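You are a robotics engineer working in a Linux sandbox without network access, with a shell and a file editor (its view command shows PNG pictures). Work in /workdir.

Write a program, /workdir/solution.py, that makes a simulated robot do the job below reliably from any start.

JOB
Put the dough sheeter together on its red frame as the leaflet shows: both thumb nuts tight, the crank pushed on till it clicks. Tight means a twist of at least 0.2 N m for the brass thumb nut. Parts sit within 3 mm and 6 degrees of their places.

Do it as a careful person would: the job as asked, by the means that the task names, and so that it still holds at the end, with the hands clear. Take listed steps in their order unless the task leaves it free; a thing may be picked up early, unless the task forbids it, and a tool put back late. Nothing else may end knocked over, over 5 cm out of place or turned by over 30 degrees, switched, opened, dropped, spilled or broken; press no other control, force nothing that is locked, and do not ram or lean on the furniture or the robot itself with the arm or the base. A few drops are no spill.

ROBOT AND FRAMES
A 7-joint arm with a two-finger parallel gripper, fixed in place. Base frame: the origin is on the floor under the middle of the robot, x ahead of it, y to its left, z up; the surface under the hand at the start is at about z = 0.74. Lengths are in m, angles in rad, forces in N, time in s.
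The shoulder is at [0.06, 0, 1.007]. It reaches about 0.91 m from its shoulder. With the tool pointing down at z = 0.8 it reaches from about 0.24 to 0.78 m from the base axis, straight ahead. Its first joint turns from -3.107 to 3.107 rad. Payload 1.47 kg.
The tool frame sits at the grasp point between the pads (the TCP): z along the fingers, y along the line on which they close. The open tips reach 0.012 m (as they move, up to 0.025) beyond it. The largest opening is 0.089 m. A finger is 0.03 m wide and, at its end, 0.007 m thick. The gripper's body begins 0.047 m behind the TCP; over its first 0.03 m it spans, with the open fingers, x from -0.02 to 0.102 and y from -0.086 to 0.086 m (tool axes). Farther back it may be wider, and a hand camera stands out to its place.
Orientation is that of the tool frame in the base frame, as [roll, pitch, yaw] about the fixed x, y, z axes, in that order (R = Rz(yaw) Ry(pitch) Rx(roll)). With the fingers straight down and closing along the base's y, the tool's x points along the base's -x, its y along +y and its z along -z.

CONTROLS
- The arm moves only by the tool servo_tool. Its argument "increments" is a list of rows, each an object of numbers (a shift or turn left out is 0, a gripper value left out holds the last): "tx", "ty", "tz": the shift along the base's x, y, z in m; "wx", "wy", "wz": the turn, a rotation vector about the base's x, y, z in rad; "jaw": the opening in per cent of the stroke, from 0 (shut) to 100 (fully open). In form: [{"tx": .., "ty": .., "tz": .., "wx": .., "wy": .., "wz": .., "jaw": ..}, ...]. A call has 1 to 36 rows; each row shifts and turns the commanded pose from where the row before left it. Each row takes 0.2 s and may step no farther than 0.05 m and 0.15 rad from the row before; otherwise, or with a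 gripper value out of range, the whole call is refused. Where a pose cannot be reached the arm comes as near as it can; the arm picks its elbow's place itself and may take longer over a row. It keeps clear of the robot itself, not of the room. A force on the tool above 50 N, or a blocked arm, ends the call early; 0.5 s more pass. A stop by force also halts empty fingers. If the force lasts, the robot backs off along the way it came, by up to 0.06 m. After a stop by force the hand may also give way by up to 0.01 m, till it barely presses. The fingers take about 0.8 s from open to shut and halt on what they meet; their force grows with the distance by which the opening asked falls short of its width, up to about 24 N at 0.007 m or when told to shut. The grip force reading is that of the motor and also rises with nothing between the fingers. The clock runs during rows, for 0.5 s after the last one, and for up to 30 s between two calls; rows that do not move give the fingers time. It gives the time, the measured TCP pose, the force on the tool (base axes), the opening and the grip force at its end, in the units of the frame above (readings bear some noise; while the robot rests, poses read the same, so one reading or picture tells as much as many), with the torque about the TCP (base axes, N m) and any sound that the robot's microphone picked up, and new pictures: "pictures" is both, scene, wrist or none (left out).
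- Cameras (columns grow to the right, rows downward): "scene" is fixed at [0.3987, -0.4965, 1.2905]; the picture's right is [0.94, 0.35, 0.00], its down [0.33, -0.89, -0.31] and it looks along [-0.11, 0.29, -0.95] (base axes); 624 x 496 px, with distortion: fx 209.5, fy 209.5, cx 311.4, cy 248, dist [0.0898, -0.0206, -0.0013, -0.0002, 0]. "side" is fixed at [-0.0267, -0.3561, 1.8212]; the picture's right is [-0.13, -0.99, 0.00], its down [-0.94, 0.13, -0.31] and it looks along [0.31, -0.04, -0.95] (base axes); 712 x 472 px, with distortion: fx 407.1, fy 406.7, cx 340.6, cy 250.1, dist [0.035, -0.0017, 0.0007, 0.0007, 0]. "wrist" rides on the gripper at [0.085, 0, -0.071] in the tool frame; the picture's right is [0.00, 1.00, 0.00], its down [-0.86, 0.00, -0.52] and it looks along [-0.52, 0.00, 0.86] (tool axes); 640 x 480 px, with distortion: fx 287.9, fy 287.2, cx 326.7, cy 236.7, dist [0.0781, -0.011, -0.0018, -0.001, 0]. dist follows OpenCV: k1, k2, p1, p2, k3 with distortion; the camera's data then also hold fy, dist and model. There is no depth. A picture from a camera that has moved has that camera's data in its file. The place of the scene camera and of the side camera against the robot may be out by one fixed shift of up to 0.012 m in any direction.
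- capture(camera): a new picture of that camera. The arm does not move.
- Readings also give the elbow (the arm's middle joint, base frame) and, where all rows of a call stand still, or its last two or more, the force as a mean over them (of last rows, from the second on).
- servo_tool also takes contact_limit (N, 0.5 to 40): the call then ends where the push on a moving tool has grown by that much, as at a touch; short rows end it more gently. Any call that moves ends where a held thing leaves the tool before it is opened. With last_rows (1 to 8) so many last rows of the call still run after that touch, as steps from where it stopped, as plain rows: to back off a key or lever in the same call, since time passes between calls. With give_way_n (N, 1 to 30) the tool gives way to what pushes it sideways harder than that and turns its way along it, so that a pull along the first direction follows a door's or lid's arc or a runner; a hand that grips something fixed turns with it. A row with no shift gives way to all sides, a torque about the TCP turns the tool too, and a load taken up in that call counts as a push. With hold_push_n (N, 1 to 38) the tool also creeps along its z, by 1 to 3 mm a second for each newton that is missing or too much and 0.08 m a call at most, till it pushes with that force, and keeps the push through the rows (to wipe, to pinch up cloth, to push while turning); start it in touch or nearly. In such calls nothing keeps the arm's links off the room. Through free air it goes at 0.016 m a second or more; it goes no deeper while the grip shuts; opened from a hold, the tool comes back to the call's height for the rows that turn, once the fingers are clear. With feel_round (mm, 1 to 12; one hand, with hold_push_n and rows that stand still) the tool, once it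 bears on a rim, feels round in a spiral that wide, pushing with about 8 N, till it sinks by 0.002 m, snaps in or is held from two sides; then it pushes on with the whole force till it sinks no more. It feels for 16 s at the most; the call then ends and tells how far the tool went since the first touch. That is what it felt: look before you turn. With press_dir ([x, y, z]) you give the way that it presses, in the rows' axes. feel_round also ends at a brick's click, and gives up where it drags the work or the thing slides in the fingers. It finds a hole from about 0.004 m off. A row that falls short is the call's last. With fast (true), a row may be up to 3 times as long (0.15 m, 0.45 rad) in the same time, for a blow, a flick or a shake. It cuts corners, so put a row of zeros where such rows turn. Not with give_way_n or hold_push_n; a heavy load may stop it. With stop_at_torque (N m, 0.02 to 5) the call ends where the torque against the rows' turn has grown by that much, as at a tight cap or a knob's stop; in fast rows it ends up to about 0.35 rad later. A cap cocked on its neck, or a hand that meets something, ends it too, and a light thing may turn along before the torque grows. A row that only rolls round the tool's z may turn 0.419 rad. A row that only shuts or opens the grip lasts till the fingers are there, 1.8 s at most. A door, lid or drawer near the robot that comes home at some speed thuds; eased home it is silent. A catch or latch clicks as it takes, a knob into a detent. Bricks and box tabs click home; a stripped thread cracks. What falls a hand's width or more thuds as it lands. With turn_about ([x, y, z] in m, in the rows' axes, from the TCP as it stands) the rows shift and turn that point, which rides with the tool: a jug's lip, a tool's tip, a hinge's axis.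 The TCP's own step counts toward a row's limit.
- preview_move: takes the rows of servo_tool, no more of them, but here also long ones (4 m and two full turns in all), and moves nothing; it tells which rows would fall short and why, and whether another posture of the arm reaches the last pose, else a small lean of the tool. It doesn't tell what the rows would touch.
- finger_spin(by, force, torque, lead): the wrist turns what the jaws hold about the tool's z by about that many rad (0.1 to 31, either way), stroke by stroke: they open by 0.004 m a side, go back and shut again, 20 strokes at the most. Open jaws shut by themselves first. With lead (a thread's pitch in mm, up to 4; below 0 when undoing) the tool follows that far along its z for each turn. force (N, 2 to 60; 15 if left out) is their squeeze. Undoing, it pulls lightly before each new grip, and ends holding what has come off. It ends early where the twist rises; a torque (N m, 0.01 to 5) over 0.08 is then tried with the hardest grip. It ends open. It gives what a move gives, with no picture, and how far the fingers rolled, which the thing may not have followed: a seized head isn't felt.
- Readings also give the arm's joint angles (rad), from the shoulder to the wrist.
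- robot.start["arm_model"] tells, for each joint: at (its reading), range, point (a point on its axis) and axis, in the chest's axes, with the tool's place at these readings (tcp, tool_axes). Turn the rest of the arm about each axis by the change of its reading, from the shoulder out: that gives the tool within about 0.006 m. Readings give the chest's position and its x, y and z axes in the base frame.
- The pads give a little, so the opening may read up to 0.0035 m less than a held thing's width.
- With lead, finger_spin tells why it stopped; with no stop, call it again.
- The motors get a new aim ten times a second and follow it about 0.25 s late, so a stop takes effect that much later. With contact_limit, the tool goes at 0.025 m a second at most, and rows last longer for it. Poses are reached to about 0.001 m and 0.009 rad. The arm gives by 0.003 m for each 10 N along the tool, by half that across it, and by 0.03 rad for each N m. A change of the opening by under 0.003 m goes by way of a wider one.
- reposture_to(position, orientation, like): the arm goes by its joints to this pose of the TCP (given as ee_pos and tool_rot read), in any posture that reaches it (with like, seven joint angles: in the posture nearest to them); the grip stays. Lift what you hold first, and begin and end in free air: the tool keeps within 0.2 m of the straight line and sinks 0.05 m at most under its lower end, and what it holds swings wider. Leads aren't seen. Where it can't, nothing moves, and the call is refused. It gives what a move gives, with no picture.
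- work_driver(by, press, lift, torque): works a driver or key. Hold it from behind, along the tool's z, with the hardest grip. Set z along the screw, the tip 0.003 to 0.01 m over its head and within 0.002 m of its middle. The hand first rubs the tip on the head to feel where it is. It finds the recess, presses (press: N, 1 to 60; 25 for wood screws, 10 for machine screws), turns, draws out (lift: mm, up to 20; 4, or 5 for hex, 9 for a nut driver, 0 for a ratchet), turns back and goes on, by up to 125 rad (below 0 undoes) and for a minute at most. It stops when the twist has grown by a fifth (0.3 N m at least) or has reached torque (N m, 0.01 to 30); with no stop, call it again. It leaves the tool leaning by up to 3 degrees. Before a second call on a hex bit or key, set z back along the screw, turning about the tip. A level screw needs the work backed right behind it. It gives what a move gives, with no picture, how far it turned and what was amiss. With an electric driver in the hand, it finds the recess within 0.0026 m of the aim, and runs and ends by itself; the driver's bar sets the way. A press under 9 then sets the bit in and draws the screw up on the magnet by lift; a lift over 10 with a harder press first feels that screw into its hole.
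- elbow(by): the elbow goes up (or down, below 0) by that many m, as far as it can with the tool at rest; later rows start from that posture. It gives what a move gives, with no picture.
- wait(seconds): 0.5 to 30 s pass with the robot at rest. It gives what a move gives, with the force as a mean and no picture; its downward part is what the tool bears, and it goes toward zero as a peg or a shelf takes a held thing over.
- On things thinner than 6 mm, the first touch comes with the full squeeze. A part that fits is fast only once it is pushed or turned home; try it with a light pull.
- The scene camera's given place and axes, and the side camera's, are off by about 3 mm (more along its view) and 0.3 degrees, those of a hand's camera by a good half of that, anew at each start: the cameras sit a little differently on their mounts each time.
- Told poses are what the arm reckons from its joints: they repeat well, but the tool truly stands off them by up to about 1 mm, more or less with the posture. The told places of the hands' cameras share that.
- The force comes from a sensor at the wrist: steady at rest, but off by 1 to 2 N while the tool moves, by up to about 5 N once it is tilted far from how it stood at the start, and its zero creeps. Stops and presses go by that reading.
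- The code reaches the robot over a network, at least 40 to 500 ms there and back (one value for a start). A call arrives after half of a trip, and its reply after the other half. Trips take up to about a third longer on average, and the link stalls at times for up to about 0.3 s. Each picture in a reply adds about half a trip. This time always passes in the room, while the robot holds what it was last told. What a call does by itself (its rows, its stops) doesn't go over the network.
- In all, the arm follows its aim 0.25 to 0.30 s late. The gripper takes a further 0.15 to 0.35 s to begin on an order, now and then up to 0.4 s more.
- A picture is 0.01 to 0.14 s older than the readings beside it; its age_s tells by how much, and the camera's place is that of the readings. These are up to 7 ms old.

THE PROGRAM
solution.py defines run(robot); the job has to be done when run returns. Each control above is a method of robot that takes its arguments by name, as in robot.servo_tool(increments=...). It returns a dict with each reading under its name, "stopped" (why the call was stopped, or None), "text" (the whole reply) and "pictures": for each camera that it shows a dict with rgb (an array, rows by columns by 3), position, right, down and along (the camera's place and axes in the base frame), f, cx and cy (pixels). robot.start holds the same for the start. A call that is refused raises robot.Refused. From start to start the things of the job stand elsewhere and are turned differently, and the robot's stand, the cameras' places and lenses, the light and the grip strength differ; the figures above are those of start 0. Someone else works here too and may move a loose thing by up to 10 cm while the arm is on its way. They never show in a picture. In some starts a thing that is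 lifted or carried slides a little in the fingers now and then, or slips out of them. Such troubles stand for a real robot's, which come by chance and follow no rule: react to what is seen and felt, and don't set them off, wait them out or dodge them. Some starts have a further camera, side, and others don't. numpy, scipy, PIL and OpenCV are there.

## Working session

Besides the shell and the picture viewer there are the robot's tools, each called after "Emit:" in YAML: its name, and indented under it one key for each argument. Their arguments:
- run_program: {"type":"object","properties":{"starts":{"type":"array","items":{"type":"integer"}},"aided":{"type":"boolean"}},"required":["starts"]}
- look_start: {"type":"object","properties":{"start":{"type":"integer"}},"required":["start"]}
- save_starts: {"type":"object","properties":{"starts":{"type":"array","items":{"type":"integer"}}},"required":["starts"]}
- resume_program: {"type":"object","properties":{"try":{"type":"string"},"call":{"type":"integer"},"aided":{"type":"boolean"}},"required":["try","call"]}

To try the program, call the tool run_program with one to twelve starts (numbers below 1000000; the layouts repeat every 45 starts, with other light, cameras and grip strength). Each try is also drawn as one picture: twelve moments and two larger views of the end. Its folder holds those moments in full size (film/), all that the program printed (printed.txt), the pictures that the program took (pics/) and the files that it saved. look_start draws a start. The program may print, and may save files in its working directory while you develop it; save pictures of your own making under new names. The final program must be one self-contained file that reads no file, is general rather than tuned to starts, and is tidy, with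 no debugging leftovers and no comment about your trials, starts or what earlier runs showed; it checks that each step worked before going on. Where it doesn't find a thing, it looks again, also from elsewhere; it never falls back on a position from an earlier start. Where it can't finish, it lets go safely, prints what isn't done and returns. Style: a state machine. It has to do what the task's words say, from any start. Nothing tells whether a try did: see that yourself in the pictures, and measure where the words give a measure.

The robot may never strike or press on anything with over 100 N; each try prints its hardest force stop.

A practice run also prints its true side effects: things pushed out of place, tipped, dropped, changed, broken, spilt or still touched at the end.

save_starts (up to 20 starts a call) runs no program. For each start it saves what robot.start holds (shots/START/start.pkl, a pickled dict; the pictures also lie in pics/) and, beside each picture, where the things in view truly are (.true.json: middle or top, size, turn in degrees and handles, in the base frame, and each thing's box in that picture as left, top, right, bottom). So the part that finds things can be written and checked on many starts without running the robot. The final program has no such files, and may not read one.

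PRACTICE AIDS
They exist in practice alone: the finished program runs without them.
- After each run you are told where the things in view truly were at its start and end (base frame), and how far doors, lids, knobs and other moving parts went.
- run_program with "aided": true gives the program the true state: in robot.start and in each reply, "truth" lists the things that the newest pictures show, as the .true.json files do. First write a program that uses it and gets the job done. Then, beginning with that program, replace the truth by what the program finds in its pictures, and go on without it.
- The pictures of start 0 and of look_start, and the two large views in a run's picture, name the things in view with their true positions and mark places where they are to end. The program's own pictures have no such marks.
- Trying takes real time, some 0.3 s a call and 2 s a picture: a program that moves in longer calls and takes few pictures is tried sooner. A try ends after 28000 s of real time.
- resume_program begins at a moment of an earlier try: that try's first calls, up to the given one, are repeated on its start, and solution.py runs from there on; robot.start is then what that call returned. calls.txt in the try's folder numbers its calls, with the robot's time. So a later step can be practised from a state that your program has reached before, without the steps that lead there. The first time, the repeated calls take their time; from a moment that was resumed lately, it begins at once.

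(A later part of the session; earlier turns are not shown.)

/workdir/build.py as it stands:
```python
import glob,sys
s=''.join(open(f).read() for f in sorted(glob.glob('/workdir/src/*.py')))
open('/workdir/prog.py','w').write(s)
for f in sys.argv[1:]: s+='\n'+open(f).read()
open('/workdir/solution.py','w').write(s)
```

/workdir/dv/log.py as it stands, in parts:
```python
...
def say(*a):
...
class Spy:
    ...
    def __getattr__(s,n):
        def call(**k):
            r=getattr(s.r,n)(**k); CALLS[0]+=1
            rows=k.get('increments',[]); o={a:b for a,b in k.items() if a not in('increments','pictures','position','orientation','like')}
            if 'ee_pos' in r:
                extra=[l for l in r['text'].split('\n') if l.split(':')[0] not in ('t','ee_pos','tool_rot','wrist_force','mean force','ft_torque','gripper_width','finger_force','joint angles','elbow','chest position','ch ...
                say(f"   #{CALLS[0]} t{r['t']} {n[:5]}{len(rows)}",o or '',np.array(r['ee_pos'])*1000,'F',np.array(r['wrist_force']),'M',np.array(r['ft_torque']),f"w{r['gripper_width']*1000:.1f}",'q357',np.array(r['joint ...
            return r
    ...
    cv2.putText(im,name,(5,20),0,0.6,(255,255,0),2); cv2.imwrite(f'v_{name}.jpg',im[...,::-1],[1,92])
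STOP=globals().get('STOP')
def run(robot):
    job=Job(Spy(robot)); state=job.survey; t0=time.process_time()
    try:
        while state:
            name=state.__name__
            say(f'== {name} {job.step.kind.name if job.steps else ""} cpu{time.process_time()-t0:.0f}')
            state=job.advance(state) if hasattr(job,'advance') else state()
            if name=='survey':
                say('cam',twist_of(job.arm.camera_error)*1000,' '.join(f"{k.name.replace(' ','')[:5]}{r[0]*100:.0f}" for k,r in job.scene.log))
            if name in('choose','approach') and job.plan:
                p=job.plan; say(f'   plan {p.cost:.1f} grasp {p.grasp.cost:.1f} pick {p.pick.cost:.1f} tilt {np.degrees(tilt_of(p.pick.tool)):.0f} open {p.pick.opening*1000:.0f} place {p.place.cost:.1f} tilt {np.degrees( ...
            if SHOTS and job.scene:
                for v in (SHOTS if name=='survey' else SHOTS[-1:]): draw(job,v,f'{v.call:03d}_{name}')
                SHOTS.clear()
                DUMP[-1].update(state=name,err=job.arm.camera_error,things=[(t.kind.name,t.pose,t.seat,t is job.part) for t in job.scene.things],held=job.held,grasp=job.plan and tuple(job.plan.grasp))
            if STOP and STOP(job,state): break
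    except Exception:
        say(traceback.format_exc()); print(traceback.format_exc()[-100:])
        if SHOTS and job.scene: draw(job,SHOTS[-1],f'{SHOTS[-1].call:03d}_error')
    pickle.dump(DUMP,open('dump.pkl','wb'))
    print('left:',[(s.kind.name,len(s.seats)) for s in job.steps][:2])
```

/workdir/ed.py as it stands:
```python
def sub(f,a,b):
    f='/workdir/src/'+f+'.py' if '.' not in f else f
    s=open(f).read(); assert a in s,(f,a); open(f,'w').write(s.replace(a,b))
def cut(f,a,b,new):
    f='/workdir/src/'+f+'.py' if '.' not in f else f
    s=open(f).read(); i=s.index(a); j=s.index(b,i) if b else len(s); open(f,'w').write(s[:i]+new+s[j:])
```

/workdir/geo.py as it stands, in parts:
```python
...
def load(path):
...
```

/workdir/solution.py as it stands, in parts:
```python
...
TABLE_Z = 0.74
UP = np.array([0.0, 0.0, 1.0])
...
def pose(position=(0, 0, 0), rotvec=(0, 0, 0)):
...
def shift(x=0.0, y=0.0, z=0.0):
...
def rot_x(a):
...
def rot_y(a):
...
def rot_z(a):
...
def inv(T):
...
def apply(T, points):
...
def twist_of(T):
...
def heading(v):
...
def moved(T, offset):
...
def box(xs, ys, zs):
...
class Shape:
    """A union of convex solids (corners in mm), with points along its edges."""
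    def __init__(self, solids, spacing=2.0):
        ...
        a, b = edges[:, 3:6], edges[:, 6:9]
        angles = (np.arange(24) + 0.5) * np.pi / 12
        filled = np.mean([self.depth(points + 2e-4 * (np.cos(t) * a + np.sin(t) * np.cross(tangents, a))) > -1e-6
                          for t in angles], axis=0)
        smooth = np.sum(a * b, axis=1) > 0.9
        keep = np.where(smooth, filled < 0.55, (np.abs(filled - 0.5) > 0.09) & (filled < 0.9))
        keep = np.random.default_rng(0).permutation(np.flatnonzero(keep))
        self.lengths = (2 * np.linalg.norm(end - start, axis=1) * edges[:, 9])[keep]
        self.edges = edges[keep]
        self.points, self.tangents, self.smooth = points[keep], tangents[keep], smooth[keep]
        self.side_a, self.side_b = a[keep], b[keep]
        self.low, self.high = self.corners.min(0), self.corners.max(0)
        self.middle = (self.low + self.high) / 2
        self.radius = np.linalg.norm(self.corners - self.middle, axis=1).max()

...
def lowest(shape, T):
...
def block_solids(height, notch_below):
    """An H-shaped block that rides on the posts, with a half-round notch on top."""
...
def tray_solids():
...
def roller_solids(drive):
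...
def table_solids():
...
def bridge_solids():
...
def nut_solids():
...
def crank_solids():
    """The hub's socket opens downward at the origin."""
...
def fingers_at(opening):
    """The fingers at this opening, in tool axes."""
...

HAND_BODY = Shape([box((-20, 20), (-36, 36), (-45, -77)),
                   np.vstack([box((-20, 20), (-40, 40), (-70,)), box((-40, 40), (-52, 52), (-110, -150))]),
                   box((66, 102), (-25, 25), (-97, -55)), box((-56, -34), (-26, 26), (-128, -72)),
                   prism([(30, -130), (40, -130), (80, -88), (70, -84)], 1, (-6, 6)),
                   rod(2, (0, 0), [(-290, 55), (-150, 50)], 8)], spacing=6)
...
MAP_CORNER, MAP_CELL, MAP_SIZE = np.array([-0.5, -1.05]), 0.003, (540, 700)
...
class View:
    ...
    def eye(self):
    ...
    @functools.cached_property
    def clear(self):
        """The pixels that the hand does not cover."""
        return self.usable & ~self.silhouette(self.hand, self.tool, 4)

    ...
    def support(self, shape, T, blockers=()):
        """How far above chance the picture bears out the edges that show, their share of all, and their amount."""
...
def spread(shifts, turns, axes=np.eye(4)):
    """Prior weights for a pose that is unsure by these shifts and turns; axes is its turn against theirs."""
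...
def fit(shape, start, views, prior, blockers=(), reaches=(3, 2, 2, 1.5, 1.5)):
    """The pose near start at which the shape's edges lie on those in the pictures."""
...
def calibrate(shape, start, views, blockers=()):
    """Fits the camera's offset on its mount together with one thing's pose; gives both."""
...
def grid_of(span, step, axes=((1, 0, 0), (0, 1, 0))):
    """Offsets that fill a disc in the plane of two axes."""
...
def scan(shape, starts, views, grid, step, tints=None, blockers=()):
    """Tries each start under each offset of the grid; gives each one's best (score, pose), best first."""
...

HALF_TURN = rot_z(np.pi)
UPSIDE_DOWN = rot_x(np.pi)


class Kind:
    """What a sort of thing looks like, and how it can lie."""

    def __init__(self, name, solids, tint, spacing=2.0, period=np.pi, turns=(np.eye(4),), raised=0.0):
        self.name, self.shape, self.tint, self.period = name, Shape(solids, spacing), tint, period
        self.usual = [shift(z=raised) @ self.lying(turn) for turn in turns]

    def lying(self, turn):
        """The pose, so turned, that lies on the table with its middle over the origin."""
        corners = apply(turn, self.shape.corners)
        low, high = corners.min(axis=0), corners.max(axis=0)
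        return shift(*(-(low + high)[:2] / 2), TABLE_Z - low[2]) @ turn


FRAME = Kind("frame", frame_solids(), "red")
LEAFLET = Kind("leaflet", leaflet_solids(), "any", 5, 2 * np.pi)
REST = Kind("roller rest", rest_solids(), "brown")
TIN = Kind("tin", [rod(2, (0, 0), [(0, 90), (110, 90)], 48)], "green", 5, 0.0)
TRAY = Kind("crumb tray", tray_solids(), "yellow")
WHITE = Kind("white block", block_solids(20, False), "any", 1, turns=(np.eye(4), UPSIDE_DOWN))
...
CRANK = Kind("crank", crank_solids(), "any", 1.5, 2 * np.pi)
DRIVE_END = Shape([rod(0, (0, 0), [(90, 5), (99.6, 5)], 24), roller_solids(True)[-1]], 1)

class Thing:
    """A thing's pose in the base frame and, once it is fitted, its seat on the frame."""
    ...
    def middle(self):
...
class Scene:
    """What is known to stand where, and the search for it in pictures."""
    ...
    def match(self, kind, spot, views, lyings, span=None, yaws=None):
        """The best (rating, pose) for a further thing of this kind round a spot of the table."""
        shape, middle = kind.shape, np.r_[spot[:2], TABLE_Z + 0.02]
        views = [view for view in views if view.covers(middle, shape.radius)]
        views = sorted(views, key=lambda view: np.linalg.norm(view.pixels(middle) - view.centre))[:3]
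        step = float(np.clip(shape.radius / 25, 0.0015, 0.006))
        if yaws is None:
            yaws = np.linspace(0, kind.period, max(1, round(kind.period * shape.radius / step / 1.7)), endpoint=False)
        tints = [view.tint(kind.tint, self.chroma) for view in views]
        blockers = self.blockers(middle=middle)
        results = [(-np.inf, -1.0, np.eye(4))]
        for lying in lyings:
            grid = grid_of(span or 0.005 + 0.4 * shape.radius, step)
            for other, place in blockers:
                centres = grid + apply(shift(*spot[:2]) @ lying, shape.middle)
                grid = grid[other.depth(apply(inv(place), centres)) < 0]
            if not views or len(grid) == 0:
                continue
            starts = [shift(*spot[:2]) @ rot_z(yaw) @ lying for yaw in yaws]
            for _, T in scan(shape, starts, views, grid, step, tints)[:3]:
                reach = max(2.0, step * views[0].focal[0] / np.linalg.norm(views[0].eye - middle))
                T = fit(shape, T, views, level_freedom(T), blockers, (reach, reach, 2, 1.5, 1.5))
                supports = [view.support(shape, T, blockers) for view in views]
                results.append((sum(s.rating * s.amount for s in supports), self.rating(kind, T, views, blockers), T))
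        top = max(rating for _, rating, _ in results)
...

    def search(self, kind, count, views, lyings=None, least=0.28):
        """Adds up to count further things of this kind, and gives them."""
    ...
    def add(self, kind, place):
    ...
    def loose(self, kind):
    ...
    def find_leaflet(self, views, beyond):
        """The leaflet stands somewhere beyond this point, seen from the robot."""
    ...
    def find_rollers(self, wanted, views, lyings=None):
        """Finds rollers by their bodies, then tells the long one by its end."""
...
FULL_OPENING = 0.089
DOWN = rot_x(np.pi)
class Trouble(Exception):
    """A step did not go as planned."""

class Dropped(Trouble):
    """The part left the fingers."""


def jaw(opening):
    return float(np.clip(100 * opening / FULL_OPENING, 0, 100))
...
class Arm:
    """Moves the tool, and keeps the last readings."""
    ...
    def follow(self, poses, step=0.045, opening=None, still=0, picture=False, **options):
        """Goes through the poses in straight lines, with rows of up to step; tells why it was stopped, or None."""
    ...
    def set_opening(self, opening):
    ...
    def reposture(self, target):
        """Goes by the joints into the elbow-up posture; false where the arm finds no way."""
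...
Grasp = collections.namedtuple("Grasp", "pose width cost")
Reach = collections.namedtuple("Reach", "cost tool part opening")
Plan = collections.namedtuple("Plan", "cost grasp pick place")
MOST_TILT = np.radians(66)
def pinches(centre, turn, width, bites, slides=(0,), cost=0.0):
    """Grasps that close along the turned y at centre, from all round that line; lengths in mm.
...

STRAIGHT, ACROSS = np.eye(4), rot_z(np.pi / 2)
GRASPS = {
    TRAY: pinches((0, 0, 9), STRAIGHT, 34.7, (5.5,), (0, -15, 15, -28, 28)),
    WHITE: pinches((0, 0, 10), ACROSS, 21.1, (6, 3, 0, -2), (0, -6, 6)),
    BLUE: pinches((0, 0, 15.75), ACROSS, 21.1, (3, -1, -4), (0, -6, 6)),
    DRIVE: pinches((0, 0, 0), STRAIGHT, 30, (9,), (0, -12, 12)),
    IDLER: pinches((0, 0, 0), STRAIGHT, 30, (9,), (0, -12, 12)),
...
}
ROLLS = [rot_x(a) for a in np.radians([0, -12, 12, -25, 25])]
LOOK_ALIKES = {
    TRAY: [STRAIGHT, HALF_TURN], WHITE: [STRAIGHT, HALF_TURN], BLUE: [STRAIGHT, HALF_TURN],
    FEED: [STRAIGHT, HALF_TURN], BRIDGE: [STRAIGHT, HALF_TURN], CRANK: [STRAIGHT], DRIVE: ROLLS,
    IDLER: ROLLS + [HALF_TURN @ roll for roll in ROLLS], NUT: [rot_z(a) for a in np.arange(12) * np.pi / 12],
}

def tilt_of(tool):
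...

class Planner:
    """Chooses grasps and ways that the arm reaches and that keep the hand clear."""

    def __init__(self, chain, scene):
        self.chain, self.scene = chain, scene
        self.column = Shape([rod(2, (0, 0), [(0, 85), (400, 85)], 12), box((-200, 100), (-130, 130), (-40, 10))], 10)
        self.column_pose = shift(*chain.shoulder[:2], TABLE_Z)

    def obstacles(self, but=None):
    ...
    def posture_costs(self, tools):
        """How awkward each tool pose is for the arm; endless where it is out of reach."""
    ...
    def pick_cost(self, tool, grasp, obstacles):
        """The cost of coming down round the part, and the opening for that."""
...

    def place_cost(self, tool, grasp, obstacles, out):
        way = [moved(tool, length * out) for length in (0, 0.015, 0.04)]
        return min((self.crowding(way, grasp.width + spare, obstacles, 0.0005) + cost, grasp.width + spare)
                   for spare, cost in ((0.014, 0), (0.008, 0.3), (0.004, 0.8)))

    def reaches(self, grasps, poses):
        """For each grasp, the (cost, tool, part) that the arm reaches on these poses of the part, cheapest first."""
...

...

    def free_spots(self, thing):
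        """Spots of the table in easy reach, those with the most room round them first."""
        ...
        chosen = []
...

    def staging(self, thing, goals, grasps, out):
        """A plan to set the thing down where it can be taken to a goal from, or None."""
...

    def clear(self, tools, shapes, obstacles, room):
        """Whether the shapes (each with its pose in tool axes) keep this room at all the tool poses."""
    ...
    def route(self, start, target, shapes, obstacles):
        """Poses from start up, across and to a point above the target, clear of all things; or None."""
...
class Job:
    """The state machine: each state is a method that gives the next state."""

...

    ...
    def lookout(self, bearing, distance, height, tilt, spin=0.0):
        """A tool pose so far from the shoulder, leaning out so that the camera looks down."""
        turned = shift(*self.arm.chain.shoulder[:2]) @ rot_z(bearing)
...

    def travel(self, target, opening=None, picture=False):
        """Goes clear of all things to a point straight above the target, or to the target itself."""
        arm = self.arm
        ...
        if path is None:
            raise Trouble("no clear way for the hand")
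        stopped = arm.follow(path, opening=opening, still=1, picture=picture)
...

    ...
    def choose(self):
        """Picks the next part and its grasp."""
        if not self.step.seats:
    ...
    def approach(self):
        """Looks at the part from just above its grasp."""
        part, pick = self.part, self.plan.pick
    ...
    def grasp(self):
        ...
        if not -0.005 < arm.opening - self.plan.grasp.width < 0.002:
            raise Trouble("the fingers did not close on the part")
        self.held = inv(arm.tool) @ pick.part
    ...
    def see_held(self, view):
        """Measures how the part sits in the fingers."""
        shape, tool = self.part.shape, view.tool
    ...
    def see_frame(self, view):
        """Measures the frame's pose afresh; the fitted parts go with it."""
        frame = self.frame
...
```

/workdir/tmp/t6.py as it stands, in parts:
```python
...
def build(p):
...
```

View /workdir/start0/pics/000_side.png

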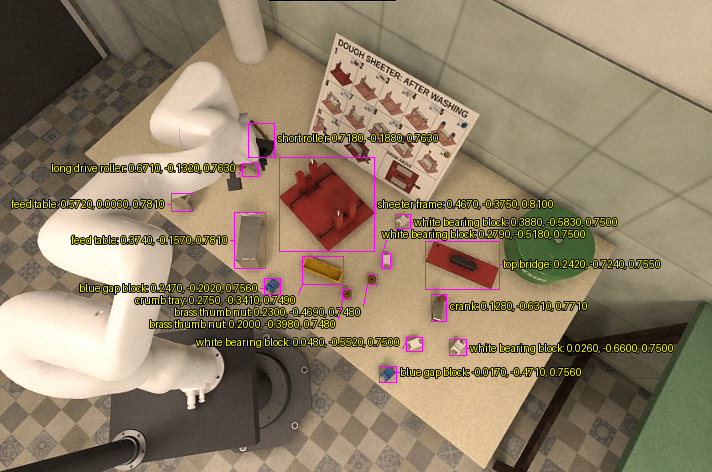

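```bash
cd /workdir && cp -r src tmp/src_v1 && cat > tmp/e.py <<'E'
import sys; sys.path.insert(0,'/workdir')
from ed import *
sub('c_models','HAND_BODY = Shape([box((-20, 20), (-36, 36), (-45, -77)),','HAND_BODY = Shape([box((-20, 70), (-25, 25), (-46, -77)), box((-20, 20), (-36, 36), (-46, -77)),')
sub('b_shape','        self.edges = edges[keep]\n','')
sub('f_arm','''class Dropped(Trouble):
    """The part left the fingers."""


''','')
cut('e_scene','class Kind:','    def lying(','''class Kind:
    """What a sort of thing looks like, and how it lies: as laid out (usual), or after a fall (tumbled)."""

    def __init__(self, name, solids, tint, spacing=2.0, period=np.pi, turns=(STRAIGHT,), tumbles=(), raised=0.0):
        self.name, self.shape, self.tint, self.period = name, Shape(solids, spacing), tint, period
        self.usual = [shift(z=raised) @ self.lying(turn) for turn in turns]
        self.tumbled = [self.lying(turn) for turn in (*turns, *tumbles)]

''')
sub('e_scene','''HALF_TURN = rot_z(np.pi)
UPSIDE_DOWN = rot_x(np.pi)
''','''STRAIGHT, ACROSS, HALF_TURN = np.eye(4), rot_z(np.pi / 2), rot_z(np.pi)
UPSIDE_DOWN, ON_SIDE, ON_END = rot_x(np.pi), rot_x(np.pi / 2), rot_y(np.pi / 2)
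''')
cut('e_scene','TRAY = Kind','DRIVE_END =','''TRAY = Kind("crumb tray", tray_solids(), "yellow", tumbles=(UPSIDE_DOWN, ON_SIDE, ON_END))
WHITE = Kind("white block", block_solids(20, False), "any", 1, turns=(STRAIGHT, UPSIDE_DOWN), tumbles=(ON_SIDE, ON_END))
BLUE = Kind("blue block", block_solids(31.5, True), "blue", 1, tumbles=(ON_SIDE, ON_END))
DRIVE = Kind("long drive roller", roller_solids(True), "any", period=2 * np.pi, raised=0.0077)
IDLER = Kind("short roller", roller_solids(False), "any", raised=0.0077)
FEED = Kind("feed table", table_solids(), "any", tumbles=(UPSIDE_DOWN, ON_SIDE, ON_END))
BRIDGE = Kind("top bridge", bridge_solids(), "red", tumbles=(UPSIDE_DOWN, rot_x(2.4)))
NUT = Kind("thumb nut", nut_solids(), "yellow", 1, 0.0, tumbles=(UPSIDE_DOWN, ON_SIDE))
CRANK = Kind("crank", crank_solids(), "any", 1.5, 2 * np.pi, tumbles=(ON_SIDE, inv(ON_SIDE), ON_END))
''')
sub('e_scene','''            yaws = np.linspace(0, kind.period, max(1, round(kind.period * shape.radius / step / 1.7)), endpoint=False)
''','''            yaws = np.linspace(0, 2 * np.pi, 2 * round(np.pi * shape.radius / step / 1.7), endpoint=False)
''')
sub('e_scene','''            starts = [shift(*spot[:2]) @ rot_z(yaw) @ lying for yaw in yaws]
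''','''            starts = [shift(*spot[:2]) @ rot_z(yaw) @ lying for yaw in yaws if yaw <= kind.span_of_yaws(lying)]
''')
sub('e_scene','''        return shift(*(-(low + high)[:2] / 2), TABLE_Z - low[2]) @ turn
''','''        return shift(*(-(low + high)[:2] / 2), TABLE_Z - low[2]) @ turn

    def span_of_yaws(self, lying):
        """How far the thing, lying so, can be turned before it looks the same again."""
        return max(0.0, self.period - 0.01) if abs(lying[2, 2]) > 0.99 else 2 * np.pi
''')
sub('g_plan','STRAIGHT, ACROSS = np.eye(4), rot_z(np.pi / 2)\n','')
sub('g_plan','''Reach = collections.namedtuple("Reach", "cost tool part opening")''','''Goal = collections.namedtuple("Goal", "pose cost seat", defaults=(0.0, None))
Reach = collections.namedtuple("Reach", "cost tool goal opening")''')
sub('g_plan','ROLLS = [','''REGRASPS = {
    TRAY: pinches((40, 0, 9), STRAIGHT, 34.7, (6,)) + pinches((-40, 0, 9), STRAIGHT, 34.7, (6,))
    + pinches((40, 0, 9), ON_SIDE, 17.9, (8,)) + pinches((-40, 0, 9), ON_SIDE, 17.9, (8,)),
    WHITE: pinches((0, 0, 10), STRAIGHT, 33.8, (3, 0)) + pinches((0, 0, 10), ON_SIDE, 19.8, (3, 0)),
    BLUE: pinches((0, 0, 15.75), STRAIGHT, 33.8, (3, 0)) + pinches((0, 0, 15.75), ON_SIDE, 31.3, (3, 0)),
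    FEED: pinches((63.35, 15, 68), ACROSS, 2.1, (4,)) + pinches((63.35, -15, 68), ACROSS, 2.1, (4,))
    + pinches((63.35, 0, 22), ACROSS, 2.1, (4,)) + pinches((45, 0, 58), STRAIGHT, 53, (7,)),
    BRIDGE: pinches((0, 0, 4), STRAIGHT, 63.8, (3,), cost=0.5) + pinches((0, 0, 19), ACROSS, 68, (6, 0)),
    NUT: pinches((0, 0, 8), ON_SIDE, 16.1, (4, 0)),
    CRANK: pinches((40.2, 0, 46), STRAIGHT, 18, (6,)) + pinches((40.2, 0, 46), ACROSS, 18, (5, 2))
    + pinches((20, 0, 12.7), ACROSS, 61, (4,)),
}
ROLLS = [''')
sub('g_plan','''    TRAY: [STRAIGHT, HALF_TURN], WHITE: [STRAIGHT, HALF_TURN], BLUE: [STRAIGHT, HALF_TURN],
    FEED: [STRAIGHT, HALF_TURN], BRIDGE: [STRAIGHT, HALF_TURN], CRANK: [STRAIGHT], DRIVE: ROLLS,
    IDLER: ROLLS + [HALF_TURN @ roll for roll in ROLLS], NUT: [rot_z(a) for a in np.arange(12) * np.pi / 12],
''','''    TRAY: [STRAIGHT, HALF_TURN], WHITE: [STRAIGHT, HALF_TURN], FEED: [STRAIGHT, HALF_TURN],
    BLUE: [flip @ turn for flip in (STRAIGHT, shift(z=0.0315) @ UPSIDE_DOWN) for turn in (STRAIGHT, HALF_TURN)],
    BRIDGE: [STRAIGHT, HALF_TURN], CRANK: [STRAIGHT], DRIVE: ROLLS,
    IDLER: ROLLS + [HALF_TURN @ roll for roll in ROLLS], NUT: [rot_z(a) for a in np.arange(12) * np.pi / 6],
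''')
cut('g_plan','    def reaches(','    def free_spots(','''    def reaches(self, grasps, goals, upright=False):
        """For each grasp, the (cost, tool, goal) that the arm reaches with the part at a goal, cheapest first."""
        options = [(n, goal.pose @ grasp.pose, goal) for n, grasp in enumerate(grasps) for goal in goals]
        options = [(n, tool, goal) for n, tool, goal in options
                   if tilt_of(tool) < (0.08 if upright and goal.seat is not None else MOST_TILT)]
        table = [[] for _ in grasps]
        for (n, tool, goal), cost in zip(options, self.posture_costs([o[1] for o in options]) if options else []):
            if np.isfinite(cost):
                table[n].append((cost + goal.cost, tool, goal))
        return [sorted(row, key=lambda item: item[0]) for row in table]

    def cheapest(self, row, judge, budget):
        best = Reach(budget, None, None, None)
        for cost, tool, goal in row:
            if cost < best.cost:
                extra, opening = judge(tool, goal)
                if cost + extra < best.cost:
                    best = Reach(cost + extra, tool, goal, opening)
        return best

    def placing(self, thing, grasp, goals):
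        """The best reach to one of the goals with the thing held so, or None."""
        others = self.obstacles(thing)
        row = self.reaches([grasp], goals, thing.kind is NUT)[0]
        place = self.cheapest(row, lambda tool, goal: self.place_cost(thing, tool, goal, grasp, others), np.inf)
        return place if place.goal else None

    def transfer(self, thing, start, goals, budget=np.inf):
        """The best plan to take the thing from the pose start to one of the goals, or None."""
        kind, others = thing.kind, self.obstacles(thing)
        grasps = GRASPS[kind] + (REGRASPS.get(kind, []) if goals[0].seat is None else [])
        picks = self.reaches(grasps, [Goal(start @ turn) for turn in LOOK_ALIKES[kind]])
        usable = [n for n, row in enumerate(picks) if row]
        places = dict(zip(usable, self.reaches([grasps[n] for n in usable], goals, kind is NUT)))
        floors = {n: grasps[n].cost + picks[n][0][0] + places[n][0][0] for n in usable if places[n]}
        best = None
        for n in sorted(floors, key=floors.get):
            grasp = grasps[n]
            if floors[n] >= budget:
                break
            cost = grasp.cost + sum(1.5 for other in self.spurned if other is grasp)
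            pick = self.cheapest(picks[n], lambda tool, goal: self.pick_cost(
                tool, grasp, others + [(thing.shape, goal.pose)]), budget - cost - places[n][0][0])
            if pick.goal is None:
                continue
            place = self.cheapest(places[n], lambda tool, goal: self.place_cost(thing, tool, goal, grasp, others),
                                  budget - cost - pick.cost)
            if place.goal:
                budget = cost + pick.cost + place.cost
                best = Plan(budget, grasp, pick, place)
        return best

''')
sub('g_plan','''    def place_cost(self, tool, grasp, obstacles, out):
        way = [moved(tool, length * out) for length in (0, 0.015, 0.04)]
''','''    def place_cost(self, thing, tool, goal, grasp, obstacles):
        """The cost of letting go and drawing back, and the opening for that."""
        way = [moved(tool, length * way_out(thing, goal)) for length in (0, 0.015, 0.04)]
''')
sub('g_plan','''class Planner:''','''def way_out(thing, goal):
    """The direction from which a thing goes to its goal."""
    return goal.pose[:3, 2] if thing.kind is CRANK and goal.seat is not None else UP


class Planner:''')
sub('g_plan','''        self.chain, self.scene = chain, scene
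''','''        self.chain, self.scene = chain, scene
        self.spurned = []
''')
cut('g_plan','    def staging(','    def clear(','''    def stages(self, kind, spot, lyings):
        """Goals for setting a thing down at a spot."""
        return [Goal(shift(*spot[:2]) @ rot_z(yaw) @ lying, 0.0 if lying is kind.tumbled[0] else 1.0)
                for lying in lyings for yaw in np.arange(0, kind.span_of_yaws(lying) + 0.001, np.pi / 4)]

    def staging(self, thing, goals):
        """A plan to set the thing down where it is fewer moves from a goal, or None."""
        kind = thing.kind
        for most_moves in (1, 3):
            for spot in self.free_spots(thing):
                waiting, onward = self.stages(kind, spot, kind.tumbled), goals
                for _ in range(most_moves):
                    plans = [self.transfer(thing, stage.pose, onward) for stage in waiting]
                    onward = [Goal(stage.pose @ turn, stage.cost + plan.cost)
                              for stage, plan in zip(waiting, plans) if plan for turn in LOOK_ALIKES[kind]]
                    waiting = [stage for stage, plan in zip(waiting, plans) if not plan]
                    if not onward:
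                        break
                    plan = self.transfer(thing, thing.pose, onward)
                    if plan:
                        return plan
        return None

''')
E
python3 tmp/e.py && cat > src/h_job.py <<'E'


# ---------------------------------------------------------------- the job

MOST_SETBACKS = 14
THREAD_PITCH = 1.0
NUT_TORQUE = 0.35


class Step:
    """A step of the leaflet: a kind of part, its seats in frame axes, and how far out of a seat it meets a rim."""

    def __init__(self, kind, seats, entry):
        self.kind, self.seats, self.entry = kind, list(seats), entry


def on_both_sides(seat):
    return [seat, HALF_TURN @ seat]


def leaflet_steps():
    return [Step(TRAY, [shift(z=0.0118)], 0.0066),
            Step(WHITE, on_both_sides(shift(0.08, 0, 0.0438)), 0.0722),
            Step(DRIVE, [shift(z=0.0633)], 0.009),
            Step(BLUE, on_both_sides(shift(0.08, 0, 0.0638)), 0.0522),
            Step(IDLER, [shift(z=0.0948)], 0.009),
            Step(WHITE, on_both_sides(shift(0.08, 0, 0.1153) @ UPSIDE_DOWN), 0.0207),
            Step(FEED, on_both_sides(shift(0, 0.0501, 0.0118)), 0.0066),
            Step(BRIDGE, [shift(z=0.116)], 0.0236),
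            Step(NUT, on_both_sides(shift(0.08, -0.023, 0.1238)), 0.0158),
            Step(CRANK, [shift(0.0996, 0, 0.0633) @ ON_END], 0.0158)]


class Job:
    """The state machine: each state is a method that gives the next state."""

    def __init__(self, robot):
        self.arm = Arm(robot)
        self.steps = leaflet_steps()
        self.scene = self.planner = self.frame = None
        self.part = self.plan = self.place = self.held = None
        self.setbacks = 0

    def run(self):
        state = self.survey
        while state:
            state = self.advance(state)

    def advance(self, state):
        try:
            return state()
        except (Trouble, self.arm.robot.Refused) as trouble:
            print(f"{self.step.kind.name}, {state.__name__}: {trouble}")
            self.setbacks += 1
            return self.recover if self.setbacks <= MOST_SETBACKS else None

    @property
    def step(self):
        return self.steps[0]

    # ------------------------------------------------------------ moving and looking

    def lookout(self, bearing, distance, height, tilt, spin=0.0):
        """A tool pose so far from the shoulder, leaning out so that the camera looks down."""
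        turned = shift(*self.arm.chain.shoulder[:2]) @ rot_z(bearing)
        return turned @ shift(distance, 0, height) @ rot_y(-tilt) @ rot_z(spin) @ DOWN

    def travel(self, target, opening=None, picture=False):
        """Goes clear of all things to a point straight above the target, or to the target itself."""
        arm = self.arm
        shapes = [(fingers_at(max(arm.opening, opening or 0)), np.eye(4)), (HAND_BODY, np.eye(4))]
        if self.held is not None:
            shapes.append((self.part.shape, self.held))
        obstacles = self.planner.obstacles(None if self.held is None else self.part)
        path = self.planner.route(arm.tool, target, shapes, obstacles)
        if path is None:
            raise Trouble("no clear way for the hand")
        self.move(path, opening=opening, still=1, picture=picture)

    def move(self, poses, **options):
        """A move that nothing should stop."""
        stopped = self.arm.follow(poses, **options)
        if stopped:
            raise Trouble(stopped)

    def look_from(self, target, opening=None):
        self.travel(target, opening, picture=True)
        return self.arm.view()

    def look_round(self, spot, height):
        """Pictures of a spot of the table from three sides."""
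        offset = (spot - self.arm.chain.shoulder)[:2]
        distance = np.clip(np.linalg.norm(offset), 0.3, 0.62)
        return [self.look_from(self.lookout(heading(offset), distance, height, 0.0, spin), FULL_OPENING)
                for spin in (-1.9, 0.0, 1.9)]

    def see_held(self, view):
        """Measures how the part sits in the fingers."""
        shape, tool = self.part.shape, view.tool
        blockers = self.scene.blockers(self.part, apply(tool @ self.held, shape.middle))
        pads = shift(z=0.018)
        starts = [tool @ pads @ rot_y(turn) @ inv(pads) @ self.held for turn in np.radians(np.arange(-12, 13, 3))]
        results = []
        for _, T in scan(shape, starts, [view], grid_of(0.008, 0.001, tool[:3, [0, 2]].T), 0.001, None, blockers)[:2] + [
                (0, tool @ self.held)]:
            T = fit(shape, T, [view], spread((0.002, 0.0005, 0.002), (0.003, 0.05, 0.003), inv(tool) @ T), blockers,
                    (4, 3, 2, 2, 1.5, 1.5))
            results.append((view.support(shape, T, blockers)[0], T))
        rating, T = max(results, key=lambda item: item[0])
        self.note("held", rating, twist_of(inv(tool) @ T @ inv(self.held)) * 1000)
        self.held = inv(tool) @ T
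        self.part.pose = T
        return rating

    def see_frame(self, view):
        """Measures the frame's pose afresh; the fitted parts go with it."""
        frame = self.frame
        T = fit(frame.shape, frame.pose, [view], spread((0.004, 0.004, 0.001), (0.003, 0.003, 0.03)),
                self.scene.blockers(frame), (6, 4, 3, 2, 2, 1.5, 1.5))
        self.note("frame", view.support(frame.shape, T, self.scene.blockers(frame))[0], twist_of(inv(frame.pose) @ T) * 1000)
        frame.pose = T
        for thing in self.scene.things:
            if thing.seat is not None:
                thing.pose = T @ thing.seat

    # ------------------------------------------------------------ where the held part is going

    def goals(self, seats):
        return [Goal(self.frame.pose @ seat @ turn, 0.0, seat @ turn)
                for seat in seats for turn in LOOK_ALIKES[self.step.kind]]

    @property
    def goal(self):
        goal = self.place.goal
        return goal if goal.seat is None else goal._replace(pose=self.frame.pose @ goal.seat)

    @property
    def out(self):
        return way_out(self.part, self.goal)

    def target(self, height):
        """The tool's pose with the held part so far out of its goal."""
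        return moved(self.goal.pose @ inv(self.held), height * self.out)

    def height(self):
        """How far the held part still is out of its goal."""
        return (self.arm.tool[:3, 3] - self.target(0)[:3, 3]) @ self.out

    def miss(self):
        return twist_of(inv(self.goal.pose) @ self.arm.tool @ self.held) * 1000

    # ------------------------------------------------------------ states: finding and taking a part

    def survey(self):
        arm, views = self.arm, []
        bearings = np.radians([70, 42, 14, -14, -42, -70])
        if heading(arm.tool[:3, 3]) < 0:
            bearings = -bearings
        arm.follow([moved(arm.tool, max(0, 1.1 - arm.tool[2, 3]) * UP)], opening=FULL_OPENING)
        arm.reposture(self.lookout(bearings[0], 0.53, 1.1, 0.45))
        for bearing in bearings:
            arm.follow([self.lookout(bearing, 0.53, 1.1, 0.45)], still=1, picture=True)
            views.append(arm.view())
        scene = self.scene = Scene(views)
        self.planner = Planner(arm.chain, scene)
        self.frame = scene.search(FRAME, 1, views, least=0.2)[0]
        views += self.look_round(self.frame.middle, 0.95)
        self.frame.pose, arm.camera_error = calibrate(FRAME.shape, self.frame.pose, views)
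        scene.find_leaflet(views, self.frame.middle)
        for kind, count in ((BRIDGE, 1), (TRAY, 1), (BLUE, 2), (NUT, 2)):
            scene.search(kind, count, views)
        scene.search(TIN, 1, views, least=0.15)
        scene.find_rollers([DRIVE, IDLER], views)
        scene.search(REST, 1, views, least=0.15)
        for kind, count in ((FEED, 2), (CRANK, 1), (WHITE, 4)):
            scene.search(kind, count, views)
        return self.choose_crank_side

    def choose_crank_side(self):
        """The frame is alike at both ends; the crank goes where the hand has more room."""
        crank, seat = Thing(CRANK, np.eye(4)), self.steps[-1].seats[0]
        fixed = Scene.__new__(Scene)
        fixed.things = [thing for thing in self.scene.things if thing.kind in (FRAME, LEAFLET, REST, TIN)]
        planner, costs = Planner(self.arm.chain, fixed), []
        for turn in (STRAIGHT, HALF_TURN):
            goal = Goal(self.frame.pose @ turn @ seat, 0.0, seat)
            places = [planner.placing(crank, grasp, [goal]) for grasp in GRASPS[CRANK]
                      if tilt_of(grasp.pose) < np.radians(55)]
            costs.append(min([place.cost for place in places if place], default=np.inf))
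        self.note("sides", np.array(costs))
        if costs[1] < costs[0]:
            self.frame.pose = self.frame.pose @ HALF_TURN
        return self.choose

    def choose(self):
        """Picks the next part and its grasp."""
        if not self.step.seats:
            if len(self.steps) == 1:
                return None
            self.steps.pop(0)
        parts = self.scene.loose(self.step.kind)
        if self.part in parts:
            parts = [self.part]
        if not parts:
            return self.find
        goals = self.goals(self.step.seats)
        self.plan = None
        for part in parts:
            plan = self.planner.transfer(part, part.pose, goals, self.plan.cost if self.plan else np.inf)
            if plan:
                self.part, self.plan = part, plan
        if not self.plan:
            plans = [(part, self.planner.staging(part, goals)) for part in parts]
            plans = [(part, plan) for part, plan in plans if plan]
            if not plans:
                raise Trouble("the hand finds no way to take it")
            self.part, self.plan = min(plans, key=lambda item: item[1].cost)
        return self.approach

    def find(self):
        self.look_round(self.part.middle, 0.95)
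        return None

    def approach(self):
        """Looks at the part from just above its grasp."""
        part, pick = self.part, self.plan.pick
        top = apply(part.pose, part.shape.corners)[:, 2].max()
        hover = moved(pick.tool, (top + 0.035 - lowest(fingers_at(pick.opening), pick.tool)) * UP)
        self.travel(hover, pick.opening)
        self.move([hover], still=1, picture=True)
        view = self.arm.view()
        self.scene.things.remove(part)
        lyings = [shift(*-part.middle[:2]) @ part.pose]
        if part.kind is WHITE and abs(part.pose[2, 2]) > 0.99:
            lyings = part.kind.usual
        rating, place = self.scene.match(part.kind, part.middle, [view], lyings, 0.008)
        self.note("look", rating, twist_of(inv(part.pose) @ place) * 1000)
        if rating < 0.25:
            return self.find
        self.scene.things.append(part)
        part.pose = place
        final = self.plan.place.goal.seat is not None
        goals = self.goals(self.step.seats) if final else [
            self.plan.place.goal._replace(pose=self.plan.place.goal.pose @ turn) for turn in LOOK_ALIKES[part.kind]]
        self.plan = self.planner.transfer(part, place, goals)
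        if not self.plan:
            self.part = None
            return self.choose
        change = twist_of(inv(pick.tool) @ self.plan.pick.tool)
        if np.linalg.norm(change[:3]) > 0.02 or np.linalg.norm(change[3:]) > 0.3:
            return self.approach
        return self.grasp

    def grasp(self):
        arm, pick, grasp = self.arm, self.plan.pick, self.plan.grasp
        self.planner.spurned.append(grasp)
        self.move([moved(pick.tool, (arm.tool[2, 3] - pick.tool[2, 3] - 0.02) * UP)], opening=pick.opening)
        self.move([pick.tool], step=0.005, contact_limit=8)
        arm.set_opening(0)
        if not self.holding():
            raise Trouble("the fingers did not close on the part")
        self.held = inv(grasp.pose)
        self.held[[0, 2], 3] += (inv(arm.tool) @ pick.tool)[[0, 2], 3]
        self.place = self.plan.place
        self.move([moved(arm.tool, 0.04 * UP)], step=0.015)
        return self.carry

    def holding(self):
        width = self.plan.grasp.width
        return max(0.0004, width - 0.005) < self.arm.opening < width + 0.003

    # ------------------------------------------------------------ states: putting it in place

    def carry(self):
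        staging = self.goal.seat is None
        self.travel(self.target(0.03 if staging else self.step.entry + 0.01), picture=True)
        return self.set_down if staging else self.align

    def set_down(self):
        """Puts the part on the table, to be taken afresh."""
        self.see_held(self.arm.view())
        self.arm.follow([self.target(0.006), self.target(-0.004)], step=[0.005, 0.001], contact_limit=3)
        if not self.holding() or self.height() > 0.006:
            raise Trouble("it did not reach the table")
        self.part.pose = self.goal.pose
        self.let_go()
        return self.choose

    def align(self):
        arm = self.arm
        for _ in range(3):
            view = arm.view()
            self.see_held(view)
            self.see_frame(view)
            target = self.target(self.step.entry + 0.005)
            near = np.linalg.norm((target - arm.tool)[:3, 3]) < 0.02
            self.note("miss", self.miss())
            self.move([target], step=0.005, still=1, picture=not near, contact_limit=8)
            if near:
                break
        return {NUT: self.screw, CRANK: self.push_on}.get(self.part.kind, self.insert)

    def lower(self, heights, steps, limit=6):
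        self.arm.follow([self.target(height) for height in heights], step=steps, contact_limit=limit)
        self.note("lower", self.miss())
        if not self.holding():
            raise Trouble("it left the fingers")

    def feel(self, push, width):
        self.arm.follow([], still=4, hold_push_n=push, feel_round=width, press_dir=(-self.out).tolist())
        self.note("felt", self.miss())

    def insert(self):
        entry = self.step.entry
        self.lower([entry + 0.002, entry - 0.003, 0.003, -0.003], [0.005, 0.001, 0.005, 0.001])
        if self.height() > max(0.003, entry - 0.004) and self.height() < entry + 0.004:
            self.feel(8, 3)
        if self.height() > 0.003:
            raise Trouble("it did not reach its seat")
        return self.release

    def screw(self):
        arm, entry = self.arm, self.step.entry
        self.lower([entry + 0.002, entry - 0.008], [0.003, 0.001], 4)
        for _ in range(5):
            arm.reply = arm.robot.finger_spin(by=31, lead=THREAD_PITCH, torque=NUT_TORQUE)
            self.note("spun", self.miss())
            if arm.reply["stopped"] or self.height() < 0.002:
                break
        return self.release

    def push_on(self):
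        entry = self.step.entry
        self.lower([entry + 0.002, -0.003], [0.003, 0.001], 6)
        self.arm.view()
        return None

    def let_go(self):
        arm = self.arm
        arm.follow([], still=3, give_way_n=2)
        arm.set_opening(self.place.opening)
        self.held = None
        self.planner.spurned.clear()
        back = moved(arm.tool, 0.01 * UP)
        self.move([back, moved(back, max(0.04, TABLE_Z + 0.185 - back[2, 3]) * UP)], step=[0.005, 0.02], still=1,
                  picture=True)

    def release(self):
        self.part.seat, self.part.pose = self.goal.seat, self.goal.pose
        self.let_go()
        return self.check

    def check(self):
        view = self.arm.view()
        self.see_frame(view)
        part = self.part
        T = fit(part.shape, part.pose, [view], spread(0.002, 0.03), self.scene.blockers(part))
        self.note("check", view.support(part.shape, T, self.scene.blockers(part)), twist_of(inv(part.pose) @ T) * 1000)
        self.step.seats.pop(int(np.argmin([np.linalg.norm((seat - part.seat)[:2, 3]) for seat in self.step.seats])))
        return self.choose

    def recover(self):
        arm = self.arm
        if self.held is not None and not self.holding():
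            self.part.pose = arm.tool @ self.held
            self.held = None
            self.scene.things.remove(self.part)
            return self.find
        arm.view()
        return None


def run(robot):
    Job(robot).run()
E
python3 - <<'E'
import sys; sys.path.insert(0,'/workdir')
from ed import *
sub('/workdir/dv/log.py',"            if SHOTS and job.scene:\n                for v in (SHOTS if name=='survey' else SHOTS[-1:])","            if name in ('choose','align') and job.plan: pickle.dump(freeze(job,state),open(f'st_{CALLS[0]}.pkl','wb'))\n            if SHOTS and job.scene:\n                for v in (SHOTS if name in('survey','find') else SHOTS[-1:])")
sub('/workdir/dv/log.py',"STOP=globals().get('STOP')","""STOP=globals().get('STOP')
KINDS={k.name:k for k in (FRAME,LEAFLET,REST,TIN,TRAY,WHITE,BLUE,DRIVE,IDLER,FEED,BRIDGE,NUT,CRANK)}
def plain(x):
    if hasattr(x,'_fields'): return (type(x).__name__,[plain(y) for y in x])
    return x
def named(x):
    if isinstance(x,tuple): return globals()[x[0]](*[named(y) for y in x[1]])
    return x
def freeze(job,state):
    th=job.scene.things
    return dict(state=state and state.__name__,things=[(t.kind.name,t.pose,t.seat) for t in th],part=th.index(job.part) if job.part in th else None,chroma=job.scene.chroma,top=np.packbits(job.scene.top),
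        steps=[s.seats for s in job.steps],plan=plain(job.plan),place=plain(job.place),held=job.held,err=job.arm.camera_error,chain=job.arm.chain.__dict__)
def thaw(job,d):
    sc=job.scene=Scene.__new__(Scene); sc.log=[]; sc.things=[]; sc.chroma=d['chroma']; sc.top=np.unpackbits(d['top']).reshape(MAP_SIZE[::-1])
    for n,p,s in d['things']: sc.add(KINDS[n],p).seat=s
    job.arm.chain.__dict__.update(d['chain'])
    job.frame=sc.things[0]; job.planner=Planner(job.arm.chain,sc); job.part=sc.things[d['part']] if d['part'] is not None else None
    job.steps=job.steps[-len(d['steps']):]
    for s,seats in zip(job.steps,d['steps']): s.seats=seats
    job.plan,job.place,job.held,job.arm.camera_error=named(d['plan']),named(d['place']),d['held'],d['err']
    return getattr(job,globals().get('STATE') or d['state'])
_print=print
def print(*a): say('!!',*a); _print(*[str(x)[:150] for x in a])""")
sub('/workdir/dv/log.py',"    job=Job(Spy(robot)); state=job.survey;","""    if 'FROZEN' in globals() and 'arm_model' not in robot.start: robot.start['arm_model']=FROZEN['model']
    job=Job(Spy(robot)); state=thaw(job,FROZEN) if 'FROZEN' in globals() else job.survey; CALLS[0]=globals().get('CALL0',0);""")
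sub('/workdir/dv/log.py',"round(r['elbow'][2],2),","round(r['elbow'][2],2),")
E
cat > res.py <<'E'
# res.py RUN CALL [STATE] [extra dev files]: builds solution.py that resumes from a saved state
import sys,pickle,base64,zlib,subprocess
run,call=sys.argv[1:3]; rest=sys.argv[3:]
state=[a for a in rest if not a.endswith('.py')]; files=[a for a in rest if a.endswith('.py')]
d=pickle.load(open(f'/workdir/runs/{run}/st_{call}.pkl','rb')); d['model']=pickle.load(open('/workdir/shots/0/start.pkl','rb'))['arm_model']
open('/workdir/tmp/frozen.py','w').write(f"import pickle,base64,zlib\nFROZEN=pickle.loads(zlib.decompress(base64.b64decode({base64.b64encode(zlib.compress(pickle.dumps(d)))!r})))\nCALL0={call}\nSTATE={state[0] if state else None!r}\n")
subprocess.run(['python3','/workdir/build.py','/workdir/tmp/frozen.py',*files,'/workdir/dv/log.py']); print(d['state'])
E
python3 build.py dv/log.py && python3 -c "import solution" && cat tmp/t7.py tmp/data.py
```

```text
from data import *
import time
from t5 import NM
for s in map(int,sys.argv[1:]):
    st,vs=survey(s); sc=Scene(vs); tr=truth(s)
    for k,T in tr: sc.add(NM[k],T)
    fr=sc.things[0]; sc.find_leaflet(vs,fr.middle)
    pl=Planner(Kinematics(st),sc); line=f'{s}:'
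    for step in leaflet_steps():
        while step.seats:
            t0=time.time(); goals=[fr.pose@seat@turn for seat in step.seats for turn in LOOK_ALIKES[step.kind]]
            out=UP if step.kind is not CRANK else fr.pose[:3,0]
            ps=[(pl.transfer(t,t.pose,goals,out=out),t) for t in sc.loose(step.kind)]; ok=[p for p in ps if p[0]]
            if ok:
                p,t=min(ok,key=lambda a:a[0].cost); G=inv(fr.pose)@p.place.part; seat=min(step.seats,key=lambda q:np.linalg.norm((q-G)[:3,3]))
                line+=f' | {step.kind.name[-6:]} {p.grasp.cost:.1f} {p.pick.cost:.1f}/{np.degrees(tilt_of(p.pick.tool)):.0f} {p.place.cost:.1f}/{np.degrees(tilt_of(p.place.tool)):.0f} {time.time()-t0:.0f}s'
            else:
                seat=step.seats[0]; t=[t for t in sc.loose(step.kind) if step.kind is not WHITE or t.pose[2,2]*seat[2,2]>0][0]; line+=f' | {step.kind.name[-6:]} NONE {time.time()-t0:.0f}s'
            t.seat=seat; t.pose=fr.pose@seat; step.seats=[q for q in step.seats if q is not seat]
    print(line,flush=True)
import sys; sys.path.insert(0,'/workdir')
from prog import *
import pickle,json,glob
STARTS=[0,1,2,3,6,7,8,9,10,11,12,13]
def toolof(r):
    T=pose(r['ee_pos']); T[:3,:3]=Rotation.from_euler('xyz',r['tool_rot']).as_matrix(); return T
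def viewof(r,err=np.eye(4)): return View(r['pictures']['wrist'],err,toolof(r),r['gripper_width'])
def survey(s):
    st,log=pickle.load(open(sorted(glob.glob(f'/workdir/runs/*_start{s}/survey.pkl'))[-1],'rb'))
    return st,[viewof(r) for r in log]
def truth(s):
    best={}
    L=max((json.load(open(f))['things'] for f in glob.glob(f'/workdir/shots/{s}/pics/*.true.json')),key=len)
    out=[]
    for t in L:
        n=t['name']; c=t['centre']; T=pose((c[0],c[1],0.74),(0,0,np.radians(t['yaw'])))
        k={'sheeter frame':'frame','crumb tray':'tray','long drive roller':'drive','short roller':'idler','white bearing block':'white','blue gap block':'blue','feed table':'table','top bridge':'bridge','brass thumb nut':'nut','crank':'crank'}[n]
        if k=='white' and t['tilt']>90: T=T@shift(0,0,0.02)@rot_x(np.pi)
        if k=='crank': T=T@shift(-0.02)
        if k=='drive': T=T@rot_z(-np.pi/2)@shift(-0.011,0,0.0227)
        if k=='idler': T=T@rot_z(-np.pi/2)@shift(0,0,0.0227)
        out.append((k,T))
    return out
SH=dict(frame=Shape(frame_solids()),tray=Shape(tray_solids()),drive=Shape(roller_solids(True)),idler=Shape(roller_solids(False)),white=Shape(block_solids(20,False),1),blue=Shape(block_solids(31.5,True),1),table=Shape(table_solids()),bridge=Shape(bridge_solids()),nut=Shape(nut_solids(),1),crank=Shape(crank_solids(),1.5))
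def overlay(v,items,k=1,box=None,gain=1):
    im=np.clip(v.image*gain,0,255).astype(np.uint8); x0,y0=0,0
    if box is not None: x0,y0,x1,y1=box; im=im[y0:y1,x0:x1]
    im=cv2.resize(im,None,fx=k,fy=k,interpolation=cv2.INTER_CUBIC)
    for it in items:
        S,T=it[:2]; px=v.outline(S,T,it[2] if len(it)>2 else ())[1]
        for p in px:
            q=(p-[x0,y0]+0.5)*k-0.5; cv2.circle(im,(int(q[0]*16),int(q[1]*16)),8,(0,255,0),-1,cv2.LINE_AA,4)
    return im
def save(ims,cols,f='/workdir/tmp/a.png'):
    ims=list(ims)
    while len(ims)%cols: ims.append(ims[0]*0)
    cv2.imwrite(f,np.vstack([np.hstack(ims[i:i+cols]) for i in range(0,len(ims),cols)])[...,::-1])
```

Emit:
run_program:
  starts: [2]

```text
start 2: the program crashed; ended at 0 s after 0 calls; force stops 0; side effects: none; picture: runs/010_start2/film.png
truly, at the start (base frame, m): sheeter frame middle [0.487, -0.024, 0.81], turned -84.0 degrees; crumb tray middle [0.308, -0.214, 0.749], turned 150.0 degrees; long drive roller middle [0.523, 0.228, 0.763], turned -31.0 degrees; short roller middle [0.59, 0.2, 0.763], turned -31.0 degrees; white bearing block middle [0.638, -0.232, 0.75], turned -102.0 degrees; white bearing block middle [0.48, -0.289, 0.75], turned -93.0 degrees; blue gap block middle [0.31, -0.086, 0.756], turned -166.0 degrees; feed table middle [0.355, 0.203, 0.781], turned -75.0 degrees; white bearing block middle [0.482, -0.197, 0.75], turned -66.0 degrees; white bearing block middle [0.482, -0.414, 0.75], turned -101.0 degrees; blue gap block middle [0.288, -0.456, 0.756], turned -32.0 degrees; feed table middle [0.505, 0.447, 0.781], turned -37.0 degrees; top bridge middle [0.655, -0.344, 0.755], turned 170.0 degrees; brass thumb nut middle [0.697, -0.233, 0.748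], turned -1.0 degrees; brass thumb nut middle [0.399, -0.182, 0.748], turned -21.0 degrees; crank middle [0.632, 0.023, 0.771], turned 67.0 degrees
truly, at the end (base frame, m): sheeter frame middle [0.487, -0.024, 0.81], turned -84.0 degrees; crumb tray middle [0.308, -0.214, 0.749], turned 150.0 degrees; long drive roller middle [0.523, 0.228, 0.763], turned -31.0 degrees; short roller middle [0.59, 0.2, 0.763], turned -31.0 degrees; white bearing block middle [0.638, -0.232, 0.75], turned -102.0 degrees; white bearing block middle [0.48, -0.289, 0.75], turned -93.0 degrees; blue gap block middle [0.31, -0.086, 0.756], turned -166.0 degrees; feed table middle [0.355, 0.203, 0.781], turned -75.0 degrees; white bearing block middle [0.482, -0.197, 0.75], turned -66.0 degrees; white bearing block middle [0.482, -0.414, 0.75], turned -101.0 degrees; blue gap block middle [0.288, -0.456, 0.756], turned -32.0 degrees; feed table middle [0.505, 0.447, 0.781], turned -37.0 degrees; top bridge middle [0.655, -0.344, 0.755], turned 170.0 degrees; brass thumb nut middle [0.697, -0.233, 0.748], turned -1.0 degrees; brass thumb nut middle [0.399, -0.182, 0.748], turned -21.0 degrees; crank middle [0.632, 0.023, 0.771], turned 67.0 degrees
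Traceback (most recent call last):
  File "solution.py", line 1595, in run
    say(f'== {name} {job.step.kind.name if job.steps else ""} cpu{time.process_time()-t0:.0f}')
    ~~~^^^^^^^^^^^^^^^^^^^^^^^^^^^^^^^^^^^^^^^^^^^^^^^^^^^^^^^^^^^^^^^^^^^^^^^^^^^^^^^^^^^^^^^^
  File "solution.py", line 1541, in say
    print(*[round(x,2) if isinstance(x,float) else (np.array(x) if isinstance(x,tuple) and x and isinstance(x[0],float) else x) for x in a],file=LOG,flush=True)
    ~~~~~^^^^^^^^^^^^^^^^^^^^^^^^^^^^^^^^^^^^^^^^^^^^^^^^^^^^^^^^^^^^^^^^^^^^^^^^^^^^^^^^^^^^^^^^^^^^^^^^^^^^^^^^^^^^^^^^^^^^^^^^^^^^^^^^^^^^^^^^^^^^^^^^^^^^^^^
TypeError: print() got an unexpected keyword argument 'file'

During handling of the above exception, another exception occurred:

Traceback (most recent call last):
  File "solution.py", line 1608, in run
    say(traceback.format_exc()); print(traceback.format_exc()[-100:])
    ~~~^^^^^^^^^^^^^^^^^^^^^^^^
  File "solution.py", line 1541, in say
    print(*[round(x,2) if isinstance(x,float) else (np.array(x) if isinstance(x,tuple) and x and isinstance(x[0],float) else x) for x in a],file=LOG,flush=True)
    ~~~~~^^^^^^^^^^^^^^^^^^^^^^^^^^^^^^^^^^^^^^^^^^^^^^^^^^^^^^^^^^^^^^^^^^^^^^^^^^^^^^^^^^^^^^^^^^^^^^^^^^^^^^^^^^^^^^^^^^^^^^^^^^^^^^^^^^^^^^^^^^^^^^^^^^^^^^^
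TypeError: print() got an unexpected keyword argument 'file'
```

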